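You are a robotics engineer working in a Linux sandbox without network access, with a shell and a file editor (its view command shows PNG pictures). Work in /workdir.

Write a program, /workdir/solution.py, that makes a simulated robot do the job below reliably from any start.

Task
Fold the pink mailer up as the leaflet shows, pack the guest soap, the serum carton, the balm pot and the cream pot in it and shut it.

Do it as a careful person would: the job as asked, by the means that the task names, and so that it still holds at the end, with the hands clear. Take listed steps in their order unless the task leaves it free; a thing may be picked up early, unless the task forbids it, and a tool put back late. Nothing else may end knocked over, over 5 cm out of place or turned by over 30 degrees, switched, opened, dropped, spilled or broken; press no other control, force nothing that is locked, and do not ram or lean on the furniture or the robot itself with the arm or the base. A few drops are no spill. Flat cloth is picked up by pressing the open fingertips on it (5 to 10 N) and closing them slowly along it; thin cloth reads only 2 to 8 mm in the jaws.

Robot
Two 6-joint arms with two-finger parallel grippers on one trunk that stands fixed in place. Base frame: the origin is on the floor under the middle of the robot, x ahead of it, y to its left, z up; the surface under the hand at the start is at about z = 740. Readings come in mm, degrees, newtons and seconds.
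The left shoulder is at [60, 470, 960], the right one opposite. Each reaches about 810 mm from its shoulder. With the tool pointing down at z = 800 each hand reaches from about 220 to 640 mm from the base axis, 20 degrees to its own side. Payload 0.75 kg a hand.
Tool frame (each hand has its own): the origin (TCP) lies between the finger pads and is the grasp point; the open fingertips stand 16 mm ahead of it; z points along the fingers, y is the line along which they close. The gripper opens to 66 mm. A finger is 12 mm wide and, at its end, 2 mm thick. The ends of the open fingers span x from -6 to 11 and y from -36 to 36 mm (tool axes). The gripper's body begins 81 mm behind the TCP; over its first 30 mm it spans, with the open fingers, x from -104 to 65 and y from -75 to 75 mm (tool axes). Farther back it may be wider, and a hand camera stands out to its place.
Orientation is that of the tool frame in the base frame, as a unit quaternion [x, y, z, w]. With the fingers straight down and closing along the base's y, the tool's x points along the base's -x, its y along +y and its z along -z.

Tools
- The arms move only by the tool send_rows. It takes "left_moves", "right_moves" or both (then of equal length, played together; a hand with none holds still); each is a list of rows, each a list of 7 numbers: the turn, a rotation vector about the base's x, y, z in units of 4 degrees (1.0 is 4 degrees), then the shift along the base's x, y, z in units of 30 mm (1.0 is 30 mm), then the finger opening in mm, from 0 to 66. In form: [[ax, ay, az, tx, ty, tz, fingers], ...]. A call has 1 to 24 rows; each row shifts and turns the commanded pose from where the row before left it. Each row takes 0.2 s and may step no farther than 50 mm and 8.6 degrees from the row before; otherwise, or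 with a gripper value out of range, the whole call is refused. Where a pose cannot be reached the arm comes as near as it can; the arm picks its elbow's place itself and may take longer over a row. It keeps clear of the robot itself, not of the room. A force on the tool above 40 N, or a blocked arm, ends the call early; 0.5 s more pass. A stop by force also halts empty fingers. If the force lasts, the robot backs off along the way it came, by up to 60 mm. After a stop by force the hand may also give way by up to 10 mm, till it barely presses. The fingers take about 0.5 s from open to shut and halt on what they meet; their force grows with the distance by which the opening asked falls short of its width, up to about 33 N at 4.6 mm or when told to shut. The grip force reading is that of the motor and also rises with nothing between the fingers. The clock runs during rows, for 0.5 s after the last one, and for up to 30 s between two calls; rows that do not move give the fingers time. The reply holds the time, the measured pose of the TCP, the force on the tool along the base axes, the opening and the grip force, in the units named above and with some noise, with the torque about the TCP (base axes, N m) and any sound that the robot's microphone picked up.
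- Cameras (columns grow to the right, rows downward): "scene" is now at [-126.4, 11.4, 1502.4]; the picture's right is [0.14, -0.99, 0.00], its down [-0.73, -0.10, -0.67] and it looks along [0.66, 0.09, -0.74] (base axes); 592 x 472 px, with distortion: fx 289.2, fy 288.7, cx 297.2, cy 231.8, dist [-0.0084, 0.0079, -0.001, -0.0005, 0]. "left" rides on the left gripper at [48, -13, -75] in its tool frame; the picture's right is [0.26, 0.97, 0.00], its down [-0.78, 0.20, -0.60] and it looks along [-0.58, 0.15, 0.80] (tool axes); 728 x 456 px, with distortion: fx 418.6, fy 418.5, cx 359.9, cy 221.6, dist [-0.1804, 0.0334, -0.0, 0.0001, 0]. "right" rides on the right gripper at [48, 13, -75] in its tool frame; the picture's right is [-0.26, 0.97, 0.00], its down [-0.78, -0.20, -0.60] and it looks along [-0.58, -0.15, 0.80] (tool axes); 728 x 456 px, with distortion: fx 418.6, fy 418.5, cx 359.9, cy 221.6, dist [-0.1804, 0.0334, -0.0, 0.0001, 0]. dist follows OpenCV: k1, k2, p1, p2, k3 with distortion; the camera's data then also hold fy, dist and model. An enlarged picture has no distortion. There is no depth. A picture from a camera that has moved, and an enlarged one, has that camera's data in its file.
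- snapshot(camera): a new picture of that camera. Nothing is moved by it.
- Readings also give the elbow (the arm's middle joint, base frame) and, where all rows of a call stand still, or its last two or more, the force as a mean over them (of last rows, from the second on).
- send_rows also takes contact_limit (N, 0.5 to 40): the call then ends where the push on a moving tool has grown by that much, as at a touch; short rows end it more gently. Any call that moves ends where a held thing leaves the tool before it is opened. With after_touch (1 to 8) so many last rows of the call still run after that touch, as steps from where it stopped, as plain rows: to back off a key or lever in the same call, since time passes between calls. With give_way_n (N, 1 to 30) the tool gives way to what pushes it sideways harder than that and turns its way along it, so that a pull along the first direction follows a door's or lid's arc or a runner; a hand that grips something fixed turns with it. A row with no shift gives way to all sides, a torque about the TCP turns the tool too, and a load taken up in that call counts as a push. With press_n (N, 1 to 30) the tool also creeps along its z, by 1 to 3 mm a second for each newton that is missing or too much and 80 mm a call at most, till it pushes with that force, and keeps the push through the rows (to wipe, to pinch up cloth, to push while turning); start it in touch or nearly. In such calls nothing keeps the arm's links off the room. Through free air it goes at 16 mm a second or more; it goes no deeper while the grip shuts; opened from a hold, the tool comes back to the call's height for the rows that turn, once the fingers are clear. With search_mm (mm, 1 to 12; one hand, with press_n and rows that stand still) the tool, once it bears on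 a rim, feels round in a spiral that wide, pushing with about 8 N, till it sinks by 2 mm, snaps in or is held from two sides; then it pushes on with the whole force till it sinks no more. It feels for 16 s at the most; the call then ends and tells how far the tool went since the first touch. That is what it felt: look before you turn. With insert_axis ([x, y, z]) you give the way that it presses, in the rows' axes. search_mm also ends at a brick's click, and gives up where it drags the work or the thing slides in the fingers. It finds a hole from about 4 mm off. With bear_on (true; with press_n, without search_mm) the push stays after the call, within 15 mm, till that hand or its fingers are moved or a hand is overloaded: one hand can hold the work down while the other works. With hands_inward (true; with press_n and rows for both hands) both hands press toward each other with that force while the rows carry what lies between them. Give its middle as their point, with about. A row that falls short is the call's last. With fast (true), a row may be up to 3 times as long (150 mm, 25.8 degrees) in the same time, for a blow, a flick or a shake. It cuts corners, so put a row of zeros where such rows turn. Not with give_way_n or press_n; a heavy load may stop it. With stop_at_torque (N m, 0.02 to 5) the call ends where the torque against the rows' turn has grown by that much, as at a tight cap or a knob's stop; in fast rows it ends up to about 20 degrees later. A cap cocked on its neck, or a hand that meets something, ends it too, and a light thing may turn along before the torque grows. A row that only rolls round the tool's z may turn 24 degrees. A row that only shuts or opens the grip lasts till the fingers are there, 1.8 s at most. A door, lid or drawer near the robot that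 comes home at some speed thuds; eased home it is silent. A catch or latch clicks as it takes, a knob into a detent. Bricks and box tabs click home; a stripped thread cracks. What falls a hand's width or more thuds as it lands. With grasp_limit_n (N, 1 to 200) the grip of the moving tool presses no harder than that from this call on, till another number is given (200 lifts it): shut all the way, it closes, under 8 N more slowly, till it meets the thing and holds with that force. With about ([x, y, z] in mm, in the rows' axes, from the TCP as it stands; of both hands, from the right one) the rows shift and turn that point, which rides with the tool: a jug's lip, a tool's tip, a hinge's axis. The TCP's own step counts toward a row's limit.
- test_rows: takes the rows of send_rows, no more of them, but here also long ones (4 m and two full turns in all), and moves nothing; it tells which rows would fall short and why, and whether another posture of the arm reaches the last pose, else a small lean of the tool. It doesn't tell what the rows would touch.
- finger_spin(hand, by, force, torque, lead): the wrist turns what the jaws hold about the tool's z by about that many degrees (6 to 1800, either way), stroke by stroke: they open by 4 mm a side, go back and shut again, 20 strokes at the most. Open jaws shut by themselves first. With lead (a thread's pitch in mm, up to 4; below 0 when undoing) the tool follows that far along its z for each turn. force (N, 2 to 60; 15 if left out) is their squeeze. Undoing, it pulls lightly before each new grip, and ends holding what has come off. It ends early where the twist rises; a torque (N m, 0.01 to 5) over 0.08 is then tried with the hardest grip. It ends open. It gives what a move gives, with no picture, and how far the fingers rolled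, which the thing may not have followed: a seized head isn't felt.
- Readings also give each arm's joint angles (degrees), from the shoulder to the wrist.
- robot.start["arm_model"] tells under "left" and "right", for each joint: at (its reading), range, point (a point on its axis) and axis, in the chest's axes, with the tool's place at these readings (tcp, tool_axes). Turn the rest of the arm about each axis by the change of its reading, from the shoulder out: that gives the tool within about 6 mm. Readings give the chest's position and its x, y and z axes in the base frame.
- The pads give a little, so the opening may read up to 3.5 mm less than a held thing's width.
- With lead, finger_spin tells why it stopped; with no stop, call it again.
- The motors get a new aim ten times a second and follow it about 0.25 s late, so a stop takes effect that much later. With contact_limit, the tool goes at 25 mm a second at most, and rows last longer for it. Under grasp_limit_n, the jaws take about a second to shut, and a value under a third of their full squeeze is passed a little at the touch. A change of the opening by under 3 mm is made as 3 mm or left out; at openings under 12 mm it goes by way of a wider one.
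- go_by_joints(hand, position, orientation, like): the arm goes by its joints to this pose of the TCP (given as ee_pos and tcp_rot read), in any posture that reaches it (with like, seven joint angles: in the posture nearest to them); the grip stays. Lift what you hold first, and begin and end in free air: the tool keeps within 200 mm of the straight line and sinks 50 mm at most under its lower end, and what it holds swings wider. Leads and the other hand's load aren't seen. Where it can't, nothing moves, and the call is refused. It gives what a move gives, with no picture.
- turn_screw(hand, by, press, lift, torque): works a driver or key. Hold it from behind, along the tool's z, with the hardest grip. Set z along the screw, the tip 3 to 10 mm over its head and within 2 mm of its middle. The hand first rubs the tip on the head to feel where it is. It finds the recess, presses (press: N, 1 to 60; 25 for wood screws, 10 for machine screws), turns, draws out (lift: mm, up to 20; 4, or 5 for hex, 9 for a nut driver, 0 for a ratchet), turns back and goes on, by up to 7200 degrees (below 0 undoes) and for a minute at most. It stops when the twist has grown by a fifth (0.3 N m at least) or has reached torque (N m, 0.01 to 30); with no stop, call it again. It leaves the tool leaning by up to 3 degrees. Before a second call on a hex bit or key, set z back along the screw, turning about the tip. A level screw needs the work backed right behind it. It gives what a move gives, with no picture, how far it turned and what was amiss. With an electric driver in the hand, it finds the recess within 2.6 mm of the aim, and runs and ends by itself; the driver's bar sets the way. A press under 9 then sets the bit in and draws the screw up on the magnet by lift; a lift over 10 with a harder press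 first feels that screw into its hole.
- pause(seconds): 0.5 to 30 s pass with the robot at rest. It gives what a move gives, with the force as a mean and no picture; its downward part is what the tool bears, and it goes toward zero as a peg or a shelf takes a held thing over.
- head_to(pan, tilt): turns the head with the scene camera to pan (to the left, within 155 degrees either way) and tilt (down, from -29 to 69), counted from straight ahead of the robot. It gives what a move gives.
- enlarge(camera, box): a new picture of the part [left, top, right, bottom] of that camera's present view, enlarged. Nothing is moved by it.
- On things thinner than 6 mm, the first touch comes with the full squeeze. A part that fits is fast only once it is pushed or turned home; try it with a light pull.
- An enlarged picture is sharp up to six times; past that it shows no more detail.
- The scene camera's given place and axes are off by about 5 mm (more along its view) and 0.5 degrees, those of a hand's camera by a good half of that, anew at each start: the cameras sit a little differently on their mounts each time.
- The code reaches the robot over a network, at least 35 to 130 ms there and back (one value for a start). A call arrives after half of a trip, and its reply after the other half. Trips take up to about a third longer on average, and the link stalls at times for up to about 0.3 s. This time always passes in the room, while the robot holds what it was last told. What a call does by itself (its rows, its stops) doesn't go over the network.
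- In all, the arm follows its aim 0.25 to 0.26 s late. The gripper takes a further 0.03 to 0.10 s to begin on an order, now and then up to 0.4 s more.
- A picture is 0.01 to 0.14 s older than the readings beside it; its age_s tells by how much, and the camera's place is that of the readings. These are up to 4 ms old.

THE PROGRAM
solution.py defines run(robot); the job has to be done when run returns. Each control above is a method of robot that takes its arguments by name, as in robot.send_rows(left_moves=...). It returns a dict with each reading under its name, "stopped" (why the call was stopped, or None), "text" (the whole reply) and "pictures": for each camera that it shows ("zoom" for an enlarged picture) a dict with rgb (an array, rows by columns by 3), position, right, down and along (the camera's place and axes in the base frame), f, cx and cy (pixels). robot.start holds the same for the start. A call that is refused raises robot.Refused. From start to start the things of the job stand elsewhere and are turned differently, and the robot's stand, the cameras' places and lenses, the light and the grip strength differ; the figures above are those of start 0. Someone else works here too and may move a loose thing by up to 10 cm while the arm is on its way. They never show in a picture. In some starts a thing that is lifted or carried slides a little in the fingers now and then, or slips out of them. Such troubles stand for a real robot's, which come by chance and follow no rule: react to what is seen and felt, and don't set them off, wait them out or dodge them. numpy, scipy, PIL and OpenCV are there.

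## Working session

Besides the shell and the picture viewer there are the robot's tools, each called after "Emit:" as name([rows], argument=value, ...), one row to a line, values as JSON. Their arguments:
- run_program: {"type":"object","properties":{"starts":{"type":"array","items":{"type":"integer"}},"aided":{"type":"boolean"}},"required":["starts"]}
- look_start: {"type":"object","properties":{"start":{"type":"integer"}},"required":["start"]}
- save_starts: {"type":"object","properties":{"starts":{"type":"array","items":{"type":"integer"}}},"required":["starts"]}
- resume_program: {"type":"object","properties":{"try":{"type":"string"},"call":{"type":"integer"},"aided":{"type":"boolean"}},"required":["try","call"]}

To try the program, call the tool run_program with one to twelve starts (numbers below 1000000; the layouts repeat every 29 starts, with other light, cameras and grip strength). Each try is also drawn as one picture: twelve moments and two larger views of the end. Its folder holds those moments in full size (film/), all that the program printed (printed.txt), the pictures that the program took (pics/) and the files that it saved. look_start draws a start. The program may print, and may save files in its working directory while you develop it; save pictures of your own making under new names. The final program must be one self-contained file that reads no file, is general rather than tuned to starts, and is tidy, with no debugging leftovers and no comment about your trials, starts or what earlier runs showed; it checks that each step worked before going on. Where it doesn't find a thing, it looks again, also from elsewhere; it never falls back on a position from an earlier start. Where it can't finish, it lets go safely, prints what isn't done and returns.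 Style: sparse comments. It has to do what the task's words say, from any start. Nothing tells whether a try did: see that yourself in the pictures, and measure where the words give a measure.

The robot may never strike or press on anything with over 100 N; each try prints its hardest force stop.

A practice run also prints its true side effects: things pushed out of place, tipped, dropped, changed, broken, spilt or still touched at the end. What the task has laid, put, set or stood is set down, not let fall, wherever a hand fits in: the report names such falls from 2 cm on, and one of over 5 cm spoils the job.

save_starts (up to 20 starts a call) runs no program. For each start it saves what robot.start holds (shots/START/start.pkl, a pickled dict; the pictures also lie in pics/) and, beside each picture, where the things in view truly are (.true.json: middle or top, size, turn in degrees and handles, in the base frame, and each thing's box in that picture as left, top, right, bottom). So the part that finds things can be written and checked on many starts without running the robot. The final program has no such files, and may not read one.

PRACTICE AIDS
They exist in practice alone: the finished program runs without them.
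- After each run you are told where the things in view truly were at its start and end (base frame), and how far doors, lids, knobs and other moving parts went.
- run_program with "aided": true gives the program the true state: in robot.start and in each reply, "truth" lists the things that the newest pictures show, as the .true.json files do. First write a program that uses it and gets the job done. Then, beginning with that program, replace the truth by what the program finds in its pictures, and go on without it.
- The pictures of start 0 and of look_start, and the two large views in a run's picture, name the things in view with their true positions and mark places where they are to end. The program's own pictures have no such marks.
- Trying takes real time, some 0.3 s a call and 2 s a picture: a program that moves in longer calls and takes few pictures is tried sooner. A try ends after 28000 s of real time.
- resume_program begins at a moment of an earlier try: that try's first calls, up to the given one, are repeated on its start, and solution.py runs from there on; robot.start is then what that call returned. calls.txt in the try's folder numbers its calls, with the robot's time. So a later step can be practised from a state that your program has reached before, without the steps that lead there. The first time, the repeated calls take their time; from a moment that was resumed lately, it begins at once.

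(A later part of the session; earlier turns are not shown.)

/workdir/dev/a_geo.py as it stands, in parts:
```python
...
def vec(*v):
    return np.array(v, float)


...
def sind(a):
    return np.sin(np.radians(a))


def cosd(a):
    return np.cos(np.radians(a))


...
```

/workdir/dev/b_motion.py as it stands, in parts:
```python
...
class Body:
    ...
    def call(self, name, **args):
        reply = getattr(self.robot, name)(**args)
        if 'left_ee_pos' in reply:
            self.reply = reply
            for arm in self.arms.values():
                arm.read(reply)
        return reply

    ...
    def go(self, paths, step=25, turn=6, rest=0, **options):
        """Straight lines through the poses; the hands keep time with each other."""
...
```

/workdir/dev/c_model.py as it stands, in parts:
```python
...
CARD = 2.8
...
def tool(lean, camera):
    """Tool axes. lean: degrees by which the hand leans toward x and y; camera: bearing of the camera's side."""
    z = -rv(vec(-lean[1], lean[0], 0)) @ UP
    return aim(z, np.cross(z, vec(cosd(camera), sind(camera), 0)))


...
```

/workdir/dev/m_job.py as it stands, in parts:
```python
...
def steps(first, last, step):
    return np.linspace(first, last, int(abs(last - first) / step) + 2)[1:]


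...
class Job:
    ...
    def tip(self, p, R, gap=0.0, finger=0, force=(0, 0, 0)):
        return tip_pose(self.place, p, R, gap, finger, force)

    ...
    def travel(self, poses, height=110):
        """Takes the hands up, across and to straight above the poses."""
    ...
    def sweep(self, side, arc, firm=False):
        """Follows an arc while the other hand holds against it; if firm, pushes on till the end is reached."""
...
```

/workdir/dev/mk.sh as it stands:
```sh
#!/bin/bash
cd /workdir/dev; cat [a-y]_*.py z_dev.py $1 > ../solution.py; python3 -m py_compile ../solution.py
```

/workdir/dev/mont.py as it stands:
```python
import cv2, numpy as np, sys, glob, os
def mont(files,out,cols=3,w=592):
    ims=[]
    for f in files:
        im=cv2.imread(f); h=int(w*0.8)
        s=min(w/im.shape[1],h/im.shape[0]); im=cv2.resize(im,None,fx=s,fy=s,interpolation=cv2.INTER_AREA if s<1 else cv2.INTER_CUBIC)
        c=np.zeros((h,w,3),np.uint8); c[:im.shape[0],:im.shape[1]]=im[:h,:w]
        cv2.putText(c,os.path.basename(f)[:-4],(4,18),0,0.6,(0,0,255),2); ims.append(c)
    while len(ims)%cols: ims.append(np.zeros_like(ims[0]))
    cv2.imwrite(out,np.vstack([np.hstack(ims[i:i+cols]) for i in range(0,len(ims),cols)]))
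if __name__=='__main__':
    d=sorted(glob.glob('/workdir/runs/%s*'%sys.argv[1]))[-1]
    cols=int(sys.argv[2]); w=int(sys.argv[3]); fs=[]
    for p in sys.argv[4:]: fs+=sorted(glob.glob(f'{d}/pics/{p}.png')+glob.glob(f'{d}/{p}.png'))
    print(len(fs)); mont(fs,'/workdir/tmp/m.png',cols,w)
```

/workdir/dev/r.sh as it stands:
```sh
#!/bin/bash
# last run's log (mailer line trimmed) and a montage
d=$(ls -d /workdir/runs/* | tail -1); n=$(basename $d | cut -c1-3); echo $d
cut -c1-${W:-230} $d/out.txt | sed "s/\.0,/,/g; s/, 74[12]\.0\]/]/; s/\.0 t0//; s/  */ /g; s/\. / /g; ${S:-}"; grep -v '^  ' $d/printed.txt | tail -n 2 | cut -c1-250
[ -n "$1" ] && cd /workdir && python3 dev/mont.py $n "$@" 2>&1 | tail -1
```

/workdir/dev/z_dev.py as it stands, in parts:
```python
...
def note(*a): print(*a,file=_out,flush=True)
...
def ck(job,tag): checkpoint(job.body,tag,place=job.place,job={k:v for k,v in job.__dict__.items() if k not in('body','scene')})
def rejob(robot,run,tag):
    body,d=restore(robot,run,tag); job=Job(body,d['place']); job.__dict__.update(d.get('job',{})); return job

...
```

Emit:
resume_program(try="050_start24", call=283, aided=true)

```text
start 24: the program ran to its end; ended at 468 s after 15 calls; force stops 0; side effects: gift box is still touched; gift box left side is still touched; gift box left inner is still touched; picture: runs/053_start24/film.png
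truly, at the start (base frame, mm): pink mailer middle [257.0, -28.0, 741.0], turned -62.0 degrees; guest soap middle [352.0, 307.0, 758.0], turned 2.0 degrees; pink mailer inside top [261.0, -26.0, 743.0], turned -62.0 degrees; serum carton middle [441.0, 403.0, 759.0], turned -7.0 degrees; balm pot middle [445.0, 307.0, 757.0], turned 8.0 degrees; cream pot middle [351.0, 403.0, 759.0], turned -14.0 degrees; pink mailer back wall middle [333.0, 13.0, 741.0], turned to -0.0 degrees (shut 90.0, open 0.0); pink mailer left back ear middle [277.0, 113.0, 741.0], turned to 0.0 degrees (shut 90.0, open 0.0); pink mailer left outer wall middle [199.0, 80.0, 741.0], turned to -0.0 degrees (shut 90.0, open 0.0); pink mailer lid middle [406.0, 53.0, 741.0], turned to -0.0 degrees (shut 90.0, open 0.0); pink mailer front wall middle [183.0, -69.0, 741.0], turned to 0.0 degrees (shut 90.0, open 0.0); pink mailer left lid wing middle [358.0, 144.0, 741.0], turned to 0.0 degrees (shut 90.0, open 0.0); pink mailer right back ear middle [386.0, -89.0, 741.0], turned to 0.0 degrees (shut 90.0, open 0.0); pink mailer right outer wall middle [316.0, -136.0, 741.0], turned to -0.0 degrees (shut 90.0, open 0.0); pink mailer right lid wing middle [456.0, -38.0, 741.0], turned to 0.0 degrees (shut 90.0, open 0.0); pink mailer right wall top middle [331.0, -164.0, 741.0], turned to 0.0 degrees (shut 90.0, open 0.0)
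truly, at the end (base frame, mm): pink mailer middle [362.0, -129.0, 746.0], turned -94.0 degrees; guest soap middle [352.0, 307.0, 758.0], turned 2.0 degrees; pink mailer inside top [366.0, -129.0, 748.0], turned -94.0 degrees; cream pot middle [351.0, 403.0, 759.0], turned -14.0 degrees; pink mailer left inner wall middle [367.0, -60.0, 791.0], turned to 92.1 degrees (shut 90.0, open 0.0); pink mailer left wall top middle [368.0, -40.0, 811.0], turned to 48.8 degrees (shut 90.0, open 0.0); pink mailer left outer wall middle [368.0, -37.0, 780.0], turned to 88.4 degrees (shut 90.0, open 0.0); pink mailer left front ear middle [334.0, -39.0, 780.0], turned to 89.3 degrees (shut 90.0, open 0.0); pink mailer right front ear middle [321.0, -226.0, 771.0], turned to 71.6 degrees (shut 90.0, open 0.0); pink mailer left back ear middle [403.0, -43.0, 782.0], turned to 89.2 degrees (shut 90.0, open 0.0); pink mailer right back ear middle [392.0, -225.0, 772.0], turned to 85.1 degrees (shut 90.0, open 0.0); pink mailer right outer wall middle [354.0, -251.0, 741.0], turned to 3.0 degrees (shut 90.0, open 0.0); pink mailer front wall middle [303.0, -127.0, 775.0], turned to 85.6 degrees (shut 90.0, open 0.0); pink mailer right wall top middle [352.0, -284.0, 742.0], turned to 0.6 degrees (shut 90.0, open 0.0); pink mailer back wall middle [422.0, -135.0, 775.0], turned to 82.4 degrees (shut 90.0, open 0.0); pink mailer left lid wing middle [439.0, -37.0, 864.0], turned to 0.3 degrees (shut 90.0, open 0.0)
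truly, parts that move: pink mailer back wall turns from 90 (shut) to 0 (open) degrees: -0 at the start, -0 to 82.4 on the way, 82.4 at the end; pink mailer left back ear turns from 90 (shut) to 0 (open) degrees: 0 at the start, 0 to 89.9 on the way, 89.2 at the end; pink mailer left outer wall turns from 90 (shut) to 0 (open) degrees: -0 at the start, -0 to 90.3 on the way, 88.4 at the end; pink mailer lid turns from 90 (shut) to 0 (open) degrees: -0 at the start, -0 to 1 on the way, 1 at the end; pink mailer front wall turns from 90 (shut) to 0 (open) degrees: 0 at the start, 0 to 85.6 on the way, 85.6 at the end; pink mailer left lid wing turns from 90 (shut) to 0 (open) degrees: 0 at the start, 0 to 0.3 on the way, 0.3 at the end; pink mailer right back ear turns from 90 (shut) to 0 (open) degrees: 0 at the start, 0 to 85.2 on the way, 85.1 at the end; pink mailer right outer wall turns from 90 (shut) to 0 (open) degrees: -0 at the start, -0 to 3 on the way, 3 at the end
```

```bash
cd /workdir && S='s/R\(front\|back\)ear=8[0-9] //g; s/Rlidwing=1.. //; s/Rwalltop=0.6 //; s/lid=1.. //; /tau/d; s/r: miss.*//' dev/r.sh
```

```text
/workdir/runs/053_start24
286 f0 Lwalltop=64 Linner=116 Louter=90 Lfrontear=90 Lbackear=90 front=86 back=82 | [361, -144] -93 l: miss[-0.2 -0.1 0.1] F[2 1 2.] g8 
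 left outer=90.2 left top=64.0 left inner=115.8
20 19.7
288 f18 Lwalltop=63 Linner=116 Louter=90 Lfrontear=90 Lbackear=90 front=86 back=82 | [361, -144] -93 l: miss[-0.2 -0.5 -0.1] F[ 7 6 13.] g8 
 left outer=90.2 left top=63.2 left inner=116.5
20 20.4
290 f25 Lwalltop=63 Linner=116 Louter=90 Lfrontear=90 Lbackear=90 front=86 back=82 | [361, -144] -93 l: miss[-0.6 -0.9 -0.2] F[ 6 4 20.] g8 
 left outer=90.2 left top=63.4 left inner=116.4
20 20.1
292 f31 Lwalltop=64 Linner=116 Louter=90 Lfrontear=90 Lbackear=90 front=86 back=82 | [361, -144] -93 l: miss[-0.5 -1.1 -0.3] F[ 7 5 26.] g8 
 left outer=90.2 left top=64.2 left inner=115.5
20 19.6
294 f31 Lwalltop=68 Linner=112 Louter=90 Lfrontear=90 Lbackear=90 front=86 back=82 | [361, -144] -93 l: miss[-0.3 -1 -0.8] F[ 8 6 25.] g9 
 left outer=90.0 left top=68.3 left inner=111.7
15 16.5
296 f28 Lwalltop=69 Linner=111 Louter=90 Lfrontear=90 Lbackear=90 front=86 back=82 | [361, -144] -93 l: miss[-0.7 -0.8 -0.9] F[ 3 1 13.] g9 
 left outer=90.0 left top=68.9 left inner=111.1
10 10.2
298 open Linner=92 Lwalltop=49 Louter=88 Lfrontear=89 Rfrontear=72 Lbackear=89 Router=3.0 front=86 back=82 | [362, -129, 746.0] -94.0 t3 l: miss[-2 -3.1 -2.2] F[-3 -1 -2.] g35 
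 left outer=88.4 left top=48.8 left inner=92.1
```

```bash
cd /workdir/dev; cat > e19.py <<'E'
def run(robot):
    job=rejob(robot,'049','raised'); self=job; body=job.body; A=job.angles; side='left'; k=1; a_=body.arms[side]
    A['left outer']=44
    def W(t):
        r=body.call('snapshot',camera='right'); os.makedirs('v',exist_ok=True); cv2.imwrite(f'v/{CALLS[0]:03d}_R{t}.png',r['pictures']['right']['rgb'][:,:,::-1].copy())
        job.watch(side,t); note('      grip',body.reply['left_grip_force'])
    def pose(p, tilt, gap, force):
        R = tool((-k * tilt, -12), 90)
        return self.tip((-k * p[0], 0, p[1]), R, gap, np.sign(k * R[0, 1]), (-k * force[0], 0, force[1]))
    def rising(a, load):
        out, up = vec(cosd(22), -sind(22)), vec(sind(22), cosd(22))
        edge = vec(93.3, CARD / 2) + 120 * vec(cosd(a), sind(a))
        return pose(edge - 25 * up + 13 * out, 22, 62, np.clip(load, 0, 1) * 1.6 * vec(-sind(a), cosd(a)))
    def rolling(a, r=35):
        way, normal = vec(-sind(a), cosd(a)), vec(cosd(a), sind(a))
        top=min(a-25,90)
        p = vec(93, 59.5) + 6.8 * vec(-sind(top), cosd(top)) + r * way + 2 * normal
        tilt = np.interp(a, (80, 140), (22, 0))
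        gap = min(62, (95.5 + np.interp(a, (100, 135), (20, 0)) - p[0]) / cosd(tilt))
        return pose(p, tilt, gap, (np.interp(a, (30, 90,120), (-4, -1,-2)), np.interp(a,(30,90,130,180),(-2.5,-5,-6,-5))))
    start=50
    self.travel({side: rising(start - 14, 0)})
    self.body.go({side: rising(start - 14, 0)}, rest=1)
    self.sweep(side, [rising(a, (a - start) / 12) for a in steps(start - 14, 104, 7)]+[rolling(a) for a in steps(40,90,8)])
    W('90'); ck(job,'r90')
    for a0, a1 in ((90, 105), (105, 120), (120, 135), (135, 150), (150,162),(162,172),(172,180)):
        self.sweep(side, [rolling(a) for a in steps(a0, a1, 8)]); W(str(a1)); ck(job,'r%d'%a1)
    body.call('send_rows',left_moves=[[0]*7]*4); W('shut')
E
./mk.sh e19.py
```

```text
(no output)
```

Emit:
resume_program(try="049_start24", call=269, aided=true)

```text
start 24: the program ran to its end; ended at 461 s after 30 calls; force stops 0; side effects: gift box is still touched; gift box left side is still touched; gift box left inner is still touched; picture: runs/054_start24/film.png
truly, at the start (base frame, mm): pink mailer middle [257.0, -28.0, 741.0], turned -62.0 degrees; guest soap middle [352.0, 307.0, 758.0], turned 2.0 degrees; pink mailer inside top [261.0, -26.0, 743.0], turned -62.0 degrees; serum carton middle [441.0, 403.0, 759.0], turned -7.0 degrees; balm pot middle [445.0, 307.0, 757.0], turned 8.0 degrees; cream pot middle [351.0, 403.0, 759.0], turned -14.0 degrees; pink mailer back wall middle [333.0, 13.0, 741.0], turned to -0.0 degrees (shut 90.0, open 0.0); pink mailer left back ear middle [277.0, 113.0, 741.0], turned to 0.0 degrees (shut 90.0, open 0.0); pink mailer left outer wall middle [199.0, 80.0, 741.0], turned to -0.0 degrees (shut 90.0, open 0.0); pink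 mailer lid middle [406.0, 53.0, 741.0], turned to -0.0 degrees (shut 90.0, open 0.0); pink mailer front wall middle [183.0, -69.0, 741.0], turned to 0.0 degrees (shut 90.0, open 0.0); pink mailer left lid wing middle [358.0, 144.0, 741.0], turned to 0.0 degrees (shut 90.0, open 0.0); pink mailer right back ear middle [386.0, -89.0, 741.0], turned to 0.0 degrees (shut 90.0, open 0.0); pink mailer right outer wall middle [316.0, -136.0, 741.0], turned to -0.0 degrees (shut 90.0, open 0.0); pink mailer right lid wing middle [456.0, -38.0, 741.0], turned to 0.0 degrees (shut 90.0, open 0.0); pink mailer right wall top middle [331.0, -164.0, 741.0], turned to 0.0 degrees (shut 90.0, open 0.0)
truly, at the end (base frame, mm): pink mailer middle [357.0, -141.0, 741.0], turned -91.0 degrees; guest soap middle [352.0, 307.0, 758.0], turned 2.0 degrees; pink mailer inside top [361.0, -141.0, 743.0], turned -91.0 degrees; serum carton middle [441.0, 403.0, 759.0], turned -7.0 degrees; balm pot middle [445.0, 307.0, 757.0], turned 8.0 degrees; cream pot middle [351.0, 403.0, 759.0], turned -14.0 degrees; pink mailer left inner wall middle [358.0, -63.0, 772.0], turned to 70.4 degrees (shut 90.0, open 0.0); pink mailer left wall top middle [358.0, -50.0, 799.0], turned to 92.2 degrees (shut 90.0, open 0.0); pink mailer left outer wall middle [358.0, -47.0, 771.0], turned to 88.9 degrees (shut 90.0, open 0.0); pink mailer left front ear middle [324.0, -51.0, 771.0], turned to 89.4 degrees (shut 90.0, open 0.0); pink mailer left back ear middle [391.0, -52.0, 771.0], turned to 89.4 degrees (shut 90.0, open 0.0); pink mailer right front ear middle [321.0, -235.0, 771.0], turned to 80.1 degrees (shut 90.0, open 0.0); pink mailer right back ear middle [389.0, -234.0, 771.0], turned to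 85.2 degrees (shut 90.0, open 0.0); pink mailer right outer wall middle [355.0, -264.0, 742.0], turned to 0.1 degrees (shut 90.0, open 0.0); pink mailer front wall middle [298.0, -140.0, 770.0], turned to 86.1 degrees (shut 90.0, open 0.0); pink mailer back wall middle [415.0, -142.0, 771.0], turned to 86.0 degrees (shut 90.0, open 0.0)
truly, parts that move: pink mailer back wall turns from 90 (shut) to 0 (open) degrees: -0 at the start, -0 to 86 on the way, 86 at the end; pink mailer left back ear turns from 90 (shut) to 0 (open) degrees: 0 at the start, 0 to 94 on the way, 89.4 at the end; pink mailer left outer wall turns from 90 (shut) to 0 (open) degrees: -0 at the start, -0 to 90.5 on the way, 88.9 at the end; pink mailer lid turns from 90 (shut) to 0 (open) degrees: -0 at the start, -0 to 1.2 on the way, 1.2 at the end; pink mailer front wall turns from 90 (shut) to 0 (open) degrees: 0 at the start, 0 to 86.9 on the way, 86.1 at the end; pink mailer left lid wing turns from 90 (shut) to 0 (open) degrees: 0 at the start, 0 to 0.3 on the way, 0.3 at the end; pink mailer right back ear turns from 90 (shut) to 0 (open) degrees: 0 at the start, 0 to 85.2 on the way, 85.2 at the end; pink mailer right outer wall turns from 90 (shut) to 0 (open) degrees: -0 at the start, -0 to 0.1 on the way, 0.1 at the end
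```

```bash
cd /workdir && S='s/R\(front\|back\)ear=8[0-9] //g; s/Rlidwing=1.. //; s/Rwalltop=0.6 //; s/lid=1.. //; /tau/d; s/r: miss.*//; /left outer/d' dev/r.sh 3 500 'v/*_R*'
```

```text
/workdir/runs/054_start24
275 90 Lwalltop=60 Linner=31 Louter=90 Lfrontear=90 Lbackear=90 front=86 | [356, -141] -90 l: miss[-1.8 -0.4 -1.8] F[-2 -1 2.] g60 
 grip 0.5
== checkpoint r90 call 275
278 105 Lwalltop=75 Linner=31 Louter=90 Lfrontear=90 Lbackear=90 front=86 back=83 | [356, -141] -90 l: miss[-2 -0.1 -1.3] F[-3 -1 3.] g60 
 grip 0.7
== checkpoint r105 call 278
281 120 Lwalltop=89 Linner=33 Louter=88 Lfrontear=89 Lbackear=90 front=86 back=84 | [356, -141] -90 l: miss[-0.1 -1.9 -2.2] F[-4 0 3.] g50 
 grip 0.0
== checkpoint r120 call 281
284 135 Lwalltop=92 Linner=40 Louter=90 Lfrontear=90 Lbackear=94 front=86 back=85 | [356, -141] -90 l: miss[ 0.6 -2.6 -0.2] F[-5 -3 4.] g36 
 grip 1.6
== checkpoint r135 call 284
287 150 Lwalltop=95 Linner=52 Louter=90 Lfrontear=90 Lbackear=92 front=86 back=86 | [356, -141] -91 l: miss[ 0.6 -1.4 0.2] F[-0 -0 3.] g28 
 grip 2.9
== checkpoint r150 call 287
290 162 Linner=62 Lwalltop=97 Louter=90 Lfrontear=91 Lbackear=93 front=86 back=86 | [357, -141] -91 l: miss[ 1 -0.2 0.7] F[2 1 5.] g21 
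 grip 2.7
== checkpoint r162 call 290
293 172 Linner=63 Lwalltop=97 Louter=89 Lfrontear=89 Lbackear=89 front=86 back=86 | [357, -141] -91 l: miss[ 2.4 -1.4 2.4] F[2 2 5.] g20 
 grip 18.9
== checkpoint r172 call 293
296 180 Linner=70 Lwalltop=93 Louter=89 Lfrontear=89 Lbackear=89 front=86 back=86 | [357, -141] -91 l: miss[ 3.6 -1.3 3 ] F[4 2 3.] g18 
 grip 30.3
== checkpoint r180 call 296
299 shut Linner=70 Lwalltop=92 Louter=89 Lfrontear=89 Lbackear=89 front=86 back=86 | [357, -141] -91 l: miss[ 3.6 -1.3 3 ] F[2 2 4.] g18 
 grip 29.7
9
```

View /workdir/tmp/m.png

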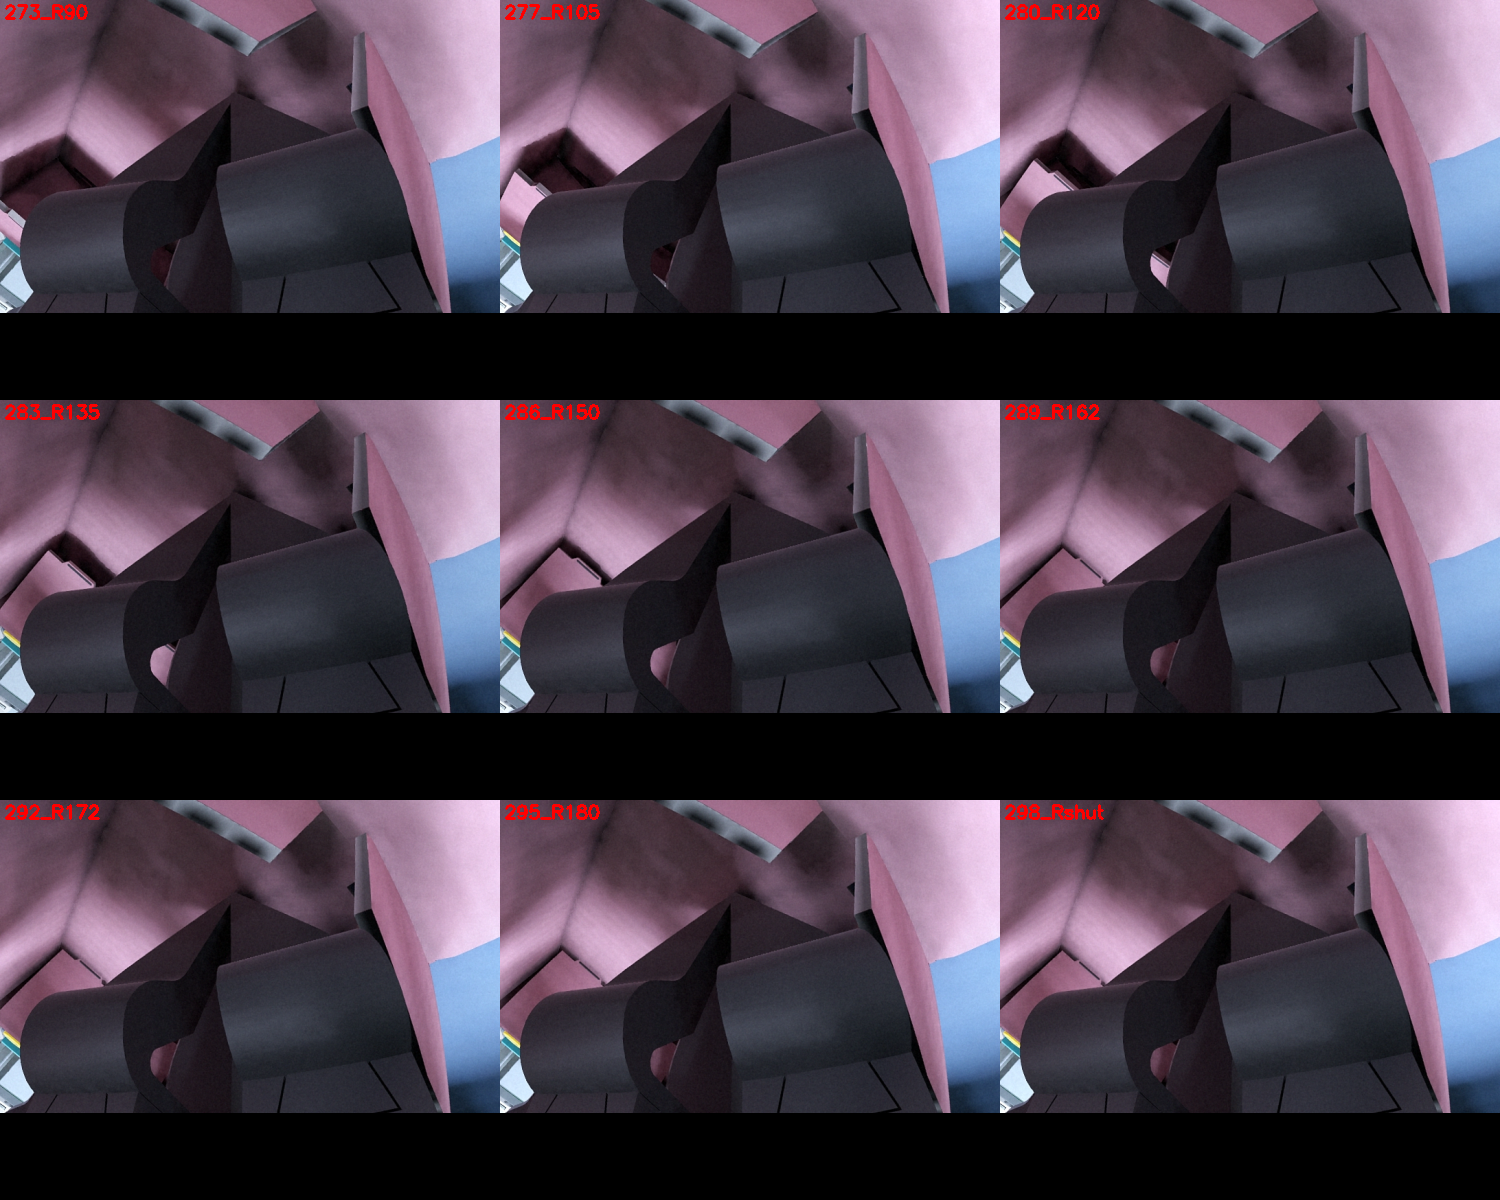

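```bash
cd /workdir; ls dev; wc -l dev/*.py
```

```text
a_geo.py
b_motion.py
c_model.py
cam.py
d_vis.py
dry.py
e10.py
e11.py
e12.py
e13.py
e14.py
e15.py
e16.py
e17.py
e18.py
e19.py
e8.py
e9.py
e_cal.py
m_job.py
mk.sh
mont.py
o.sh
off.py
old
opt.py
plot.py
r.sh
t1.py
t2.py
t3.py
t4.py
t5.py
t6.py
z_dev.py
  132 dev/a_geo.py
  163 dev/b_motion.py
   66 dev/c_model.py
   18 dev/cam.py
  125 dev/d_vis.py
   64 dev/dry.py
    2 dev/e10.py
    9 dev/e11.py
   10 dev/e12.py
    5 dev/e13.py
   11 dev/e14.py
    9 dev/e15.py
    4 dev/e16.py
   12 dev/e17.py
   12 dev/e18.py
   28 dev/e19.py
   25 dev/e8.py
   31 dev/e9.py
   78 dev/e_cal.py
  303 dev/m_job.py
   15 dev/mont.py
   52 dev/off.py
   67 dev/opt.py
   17 dev/plot.py
   16 dev/t1.py
   15 dev/t2.py
   13 dev/t3.py
   15 dev/t4.py
   18 dev/t5.py
    6 dev/t6.py
  102 dev/z_dev.py
 1443 total
```

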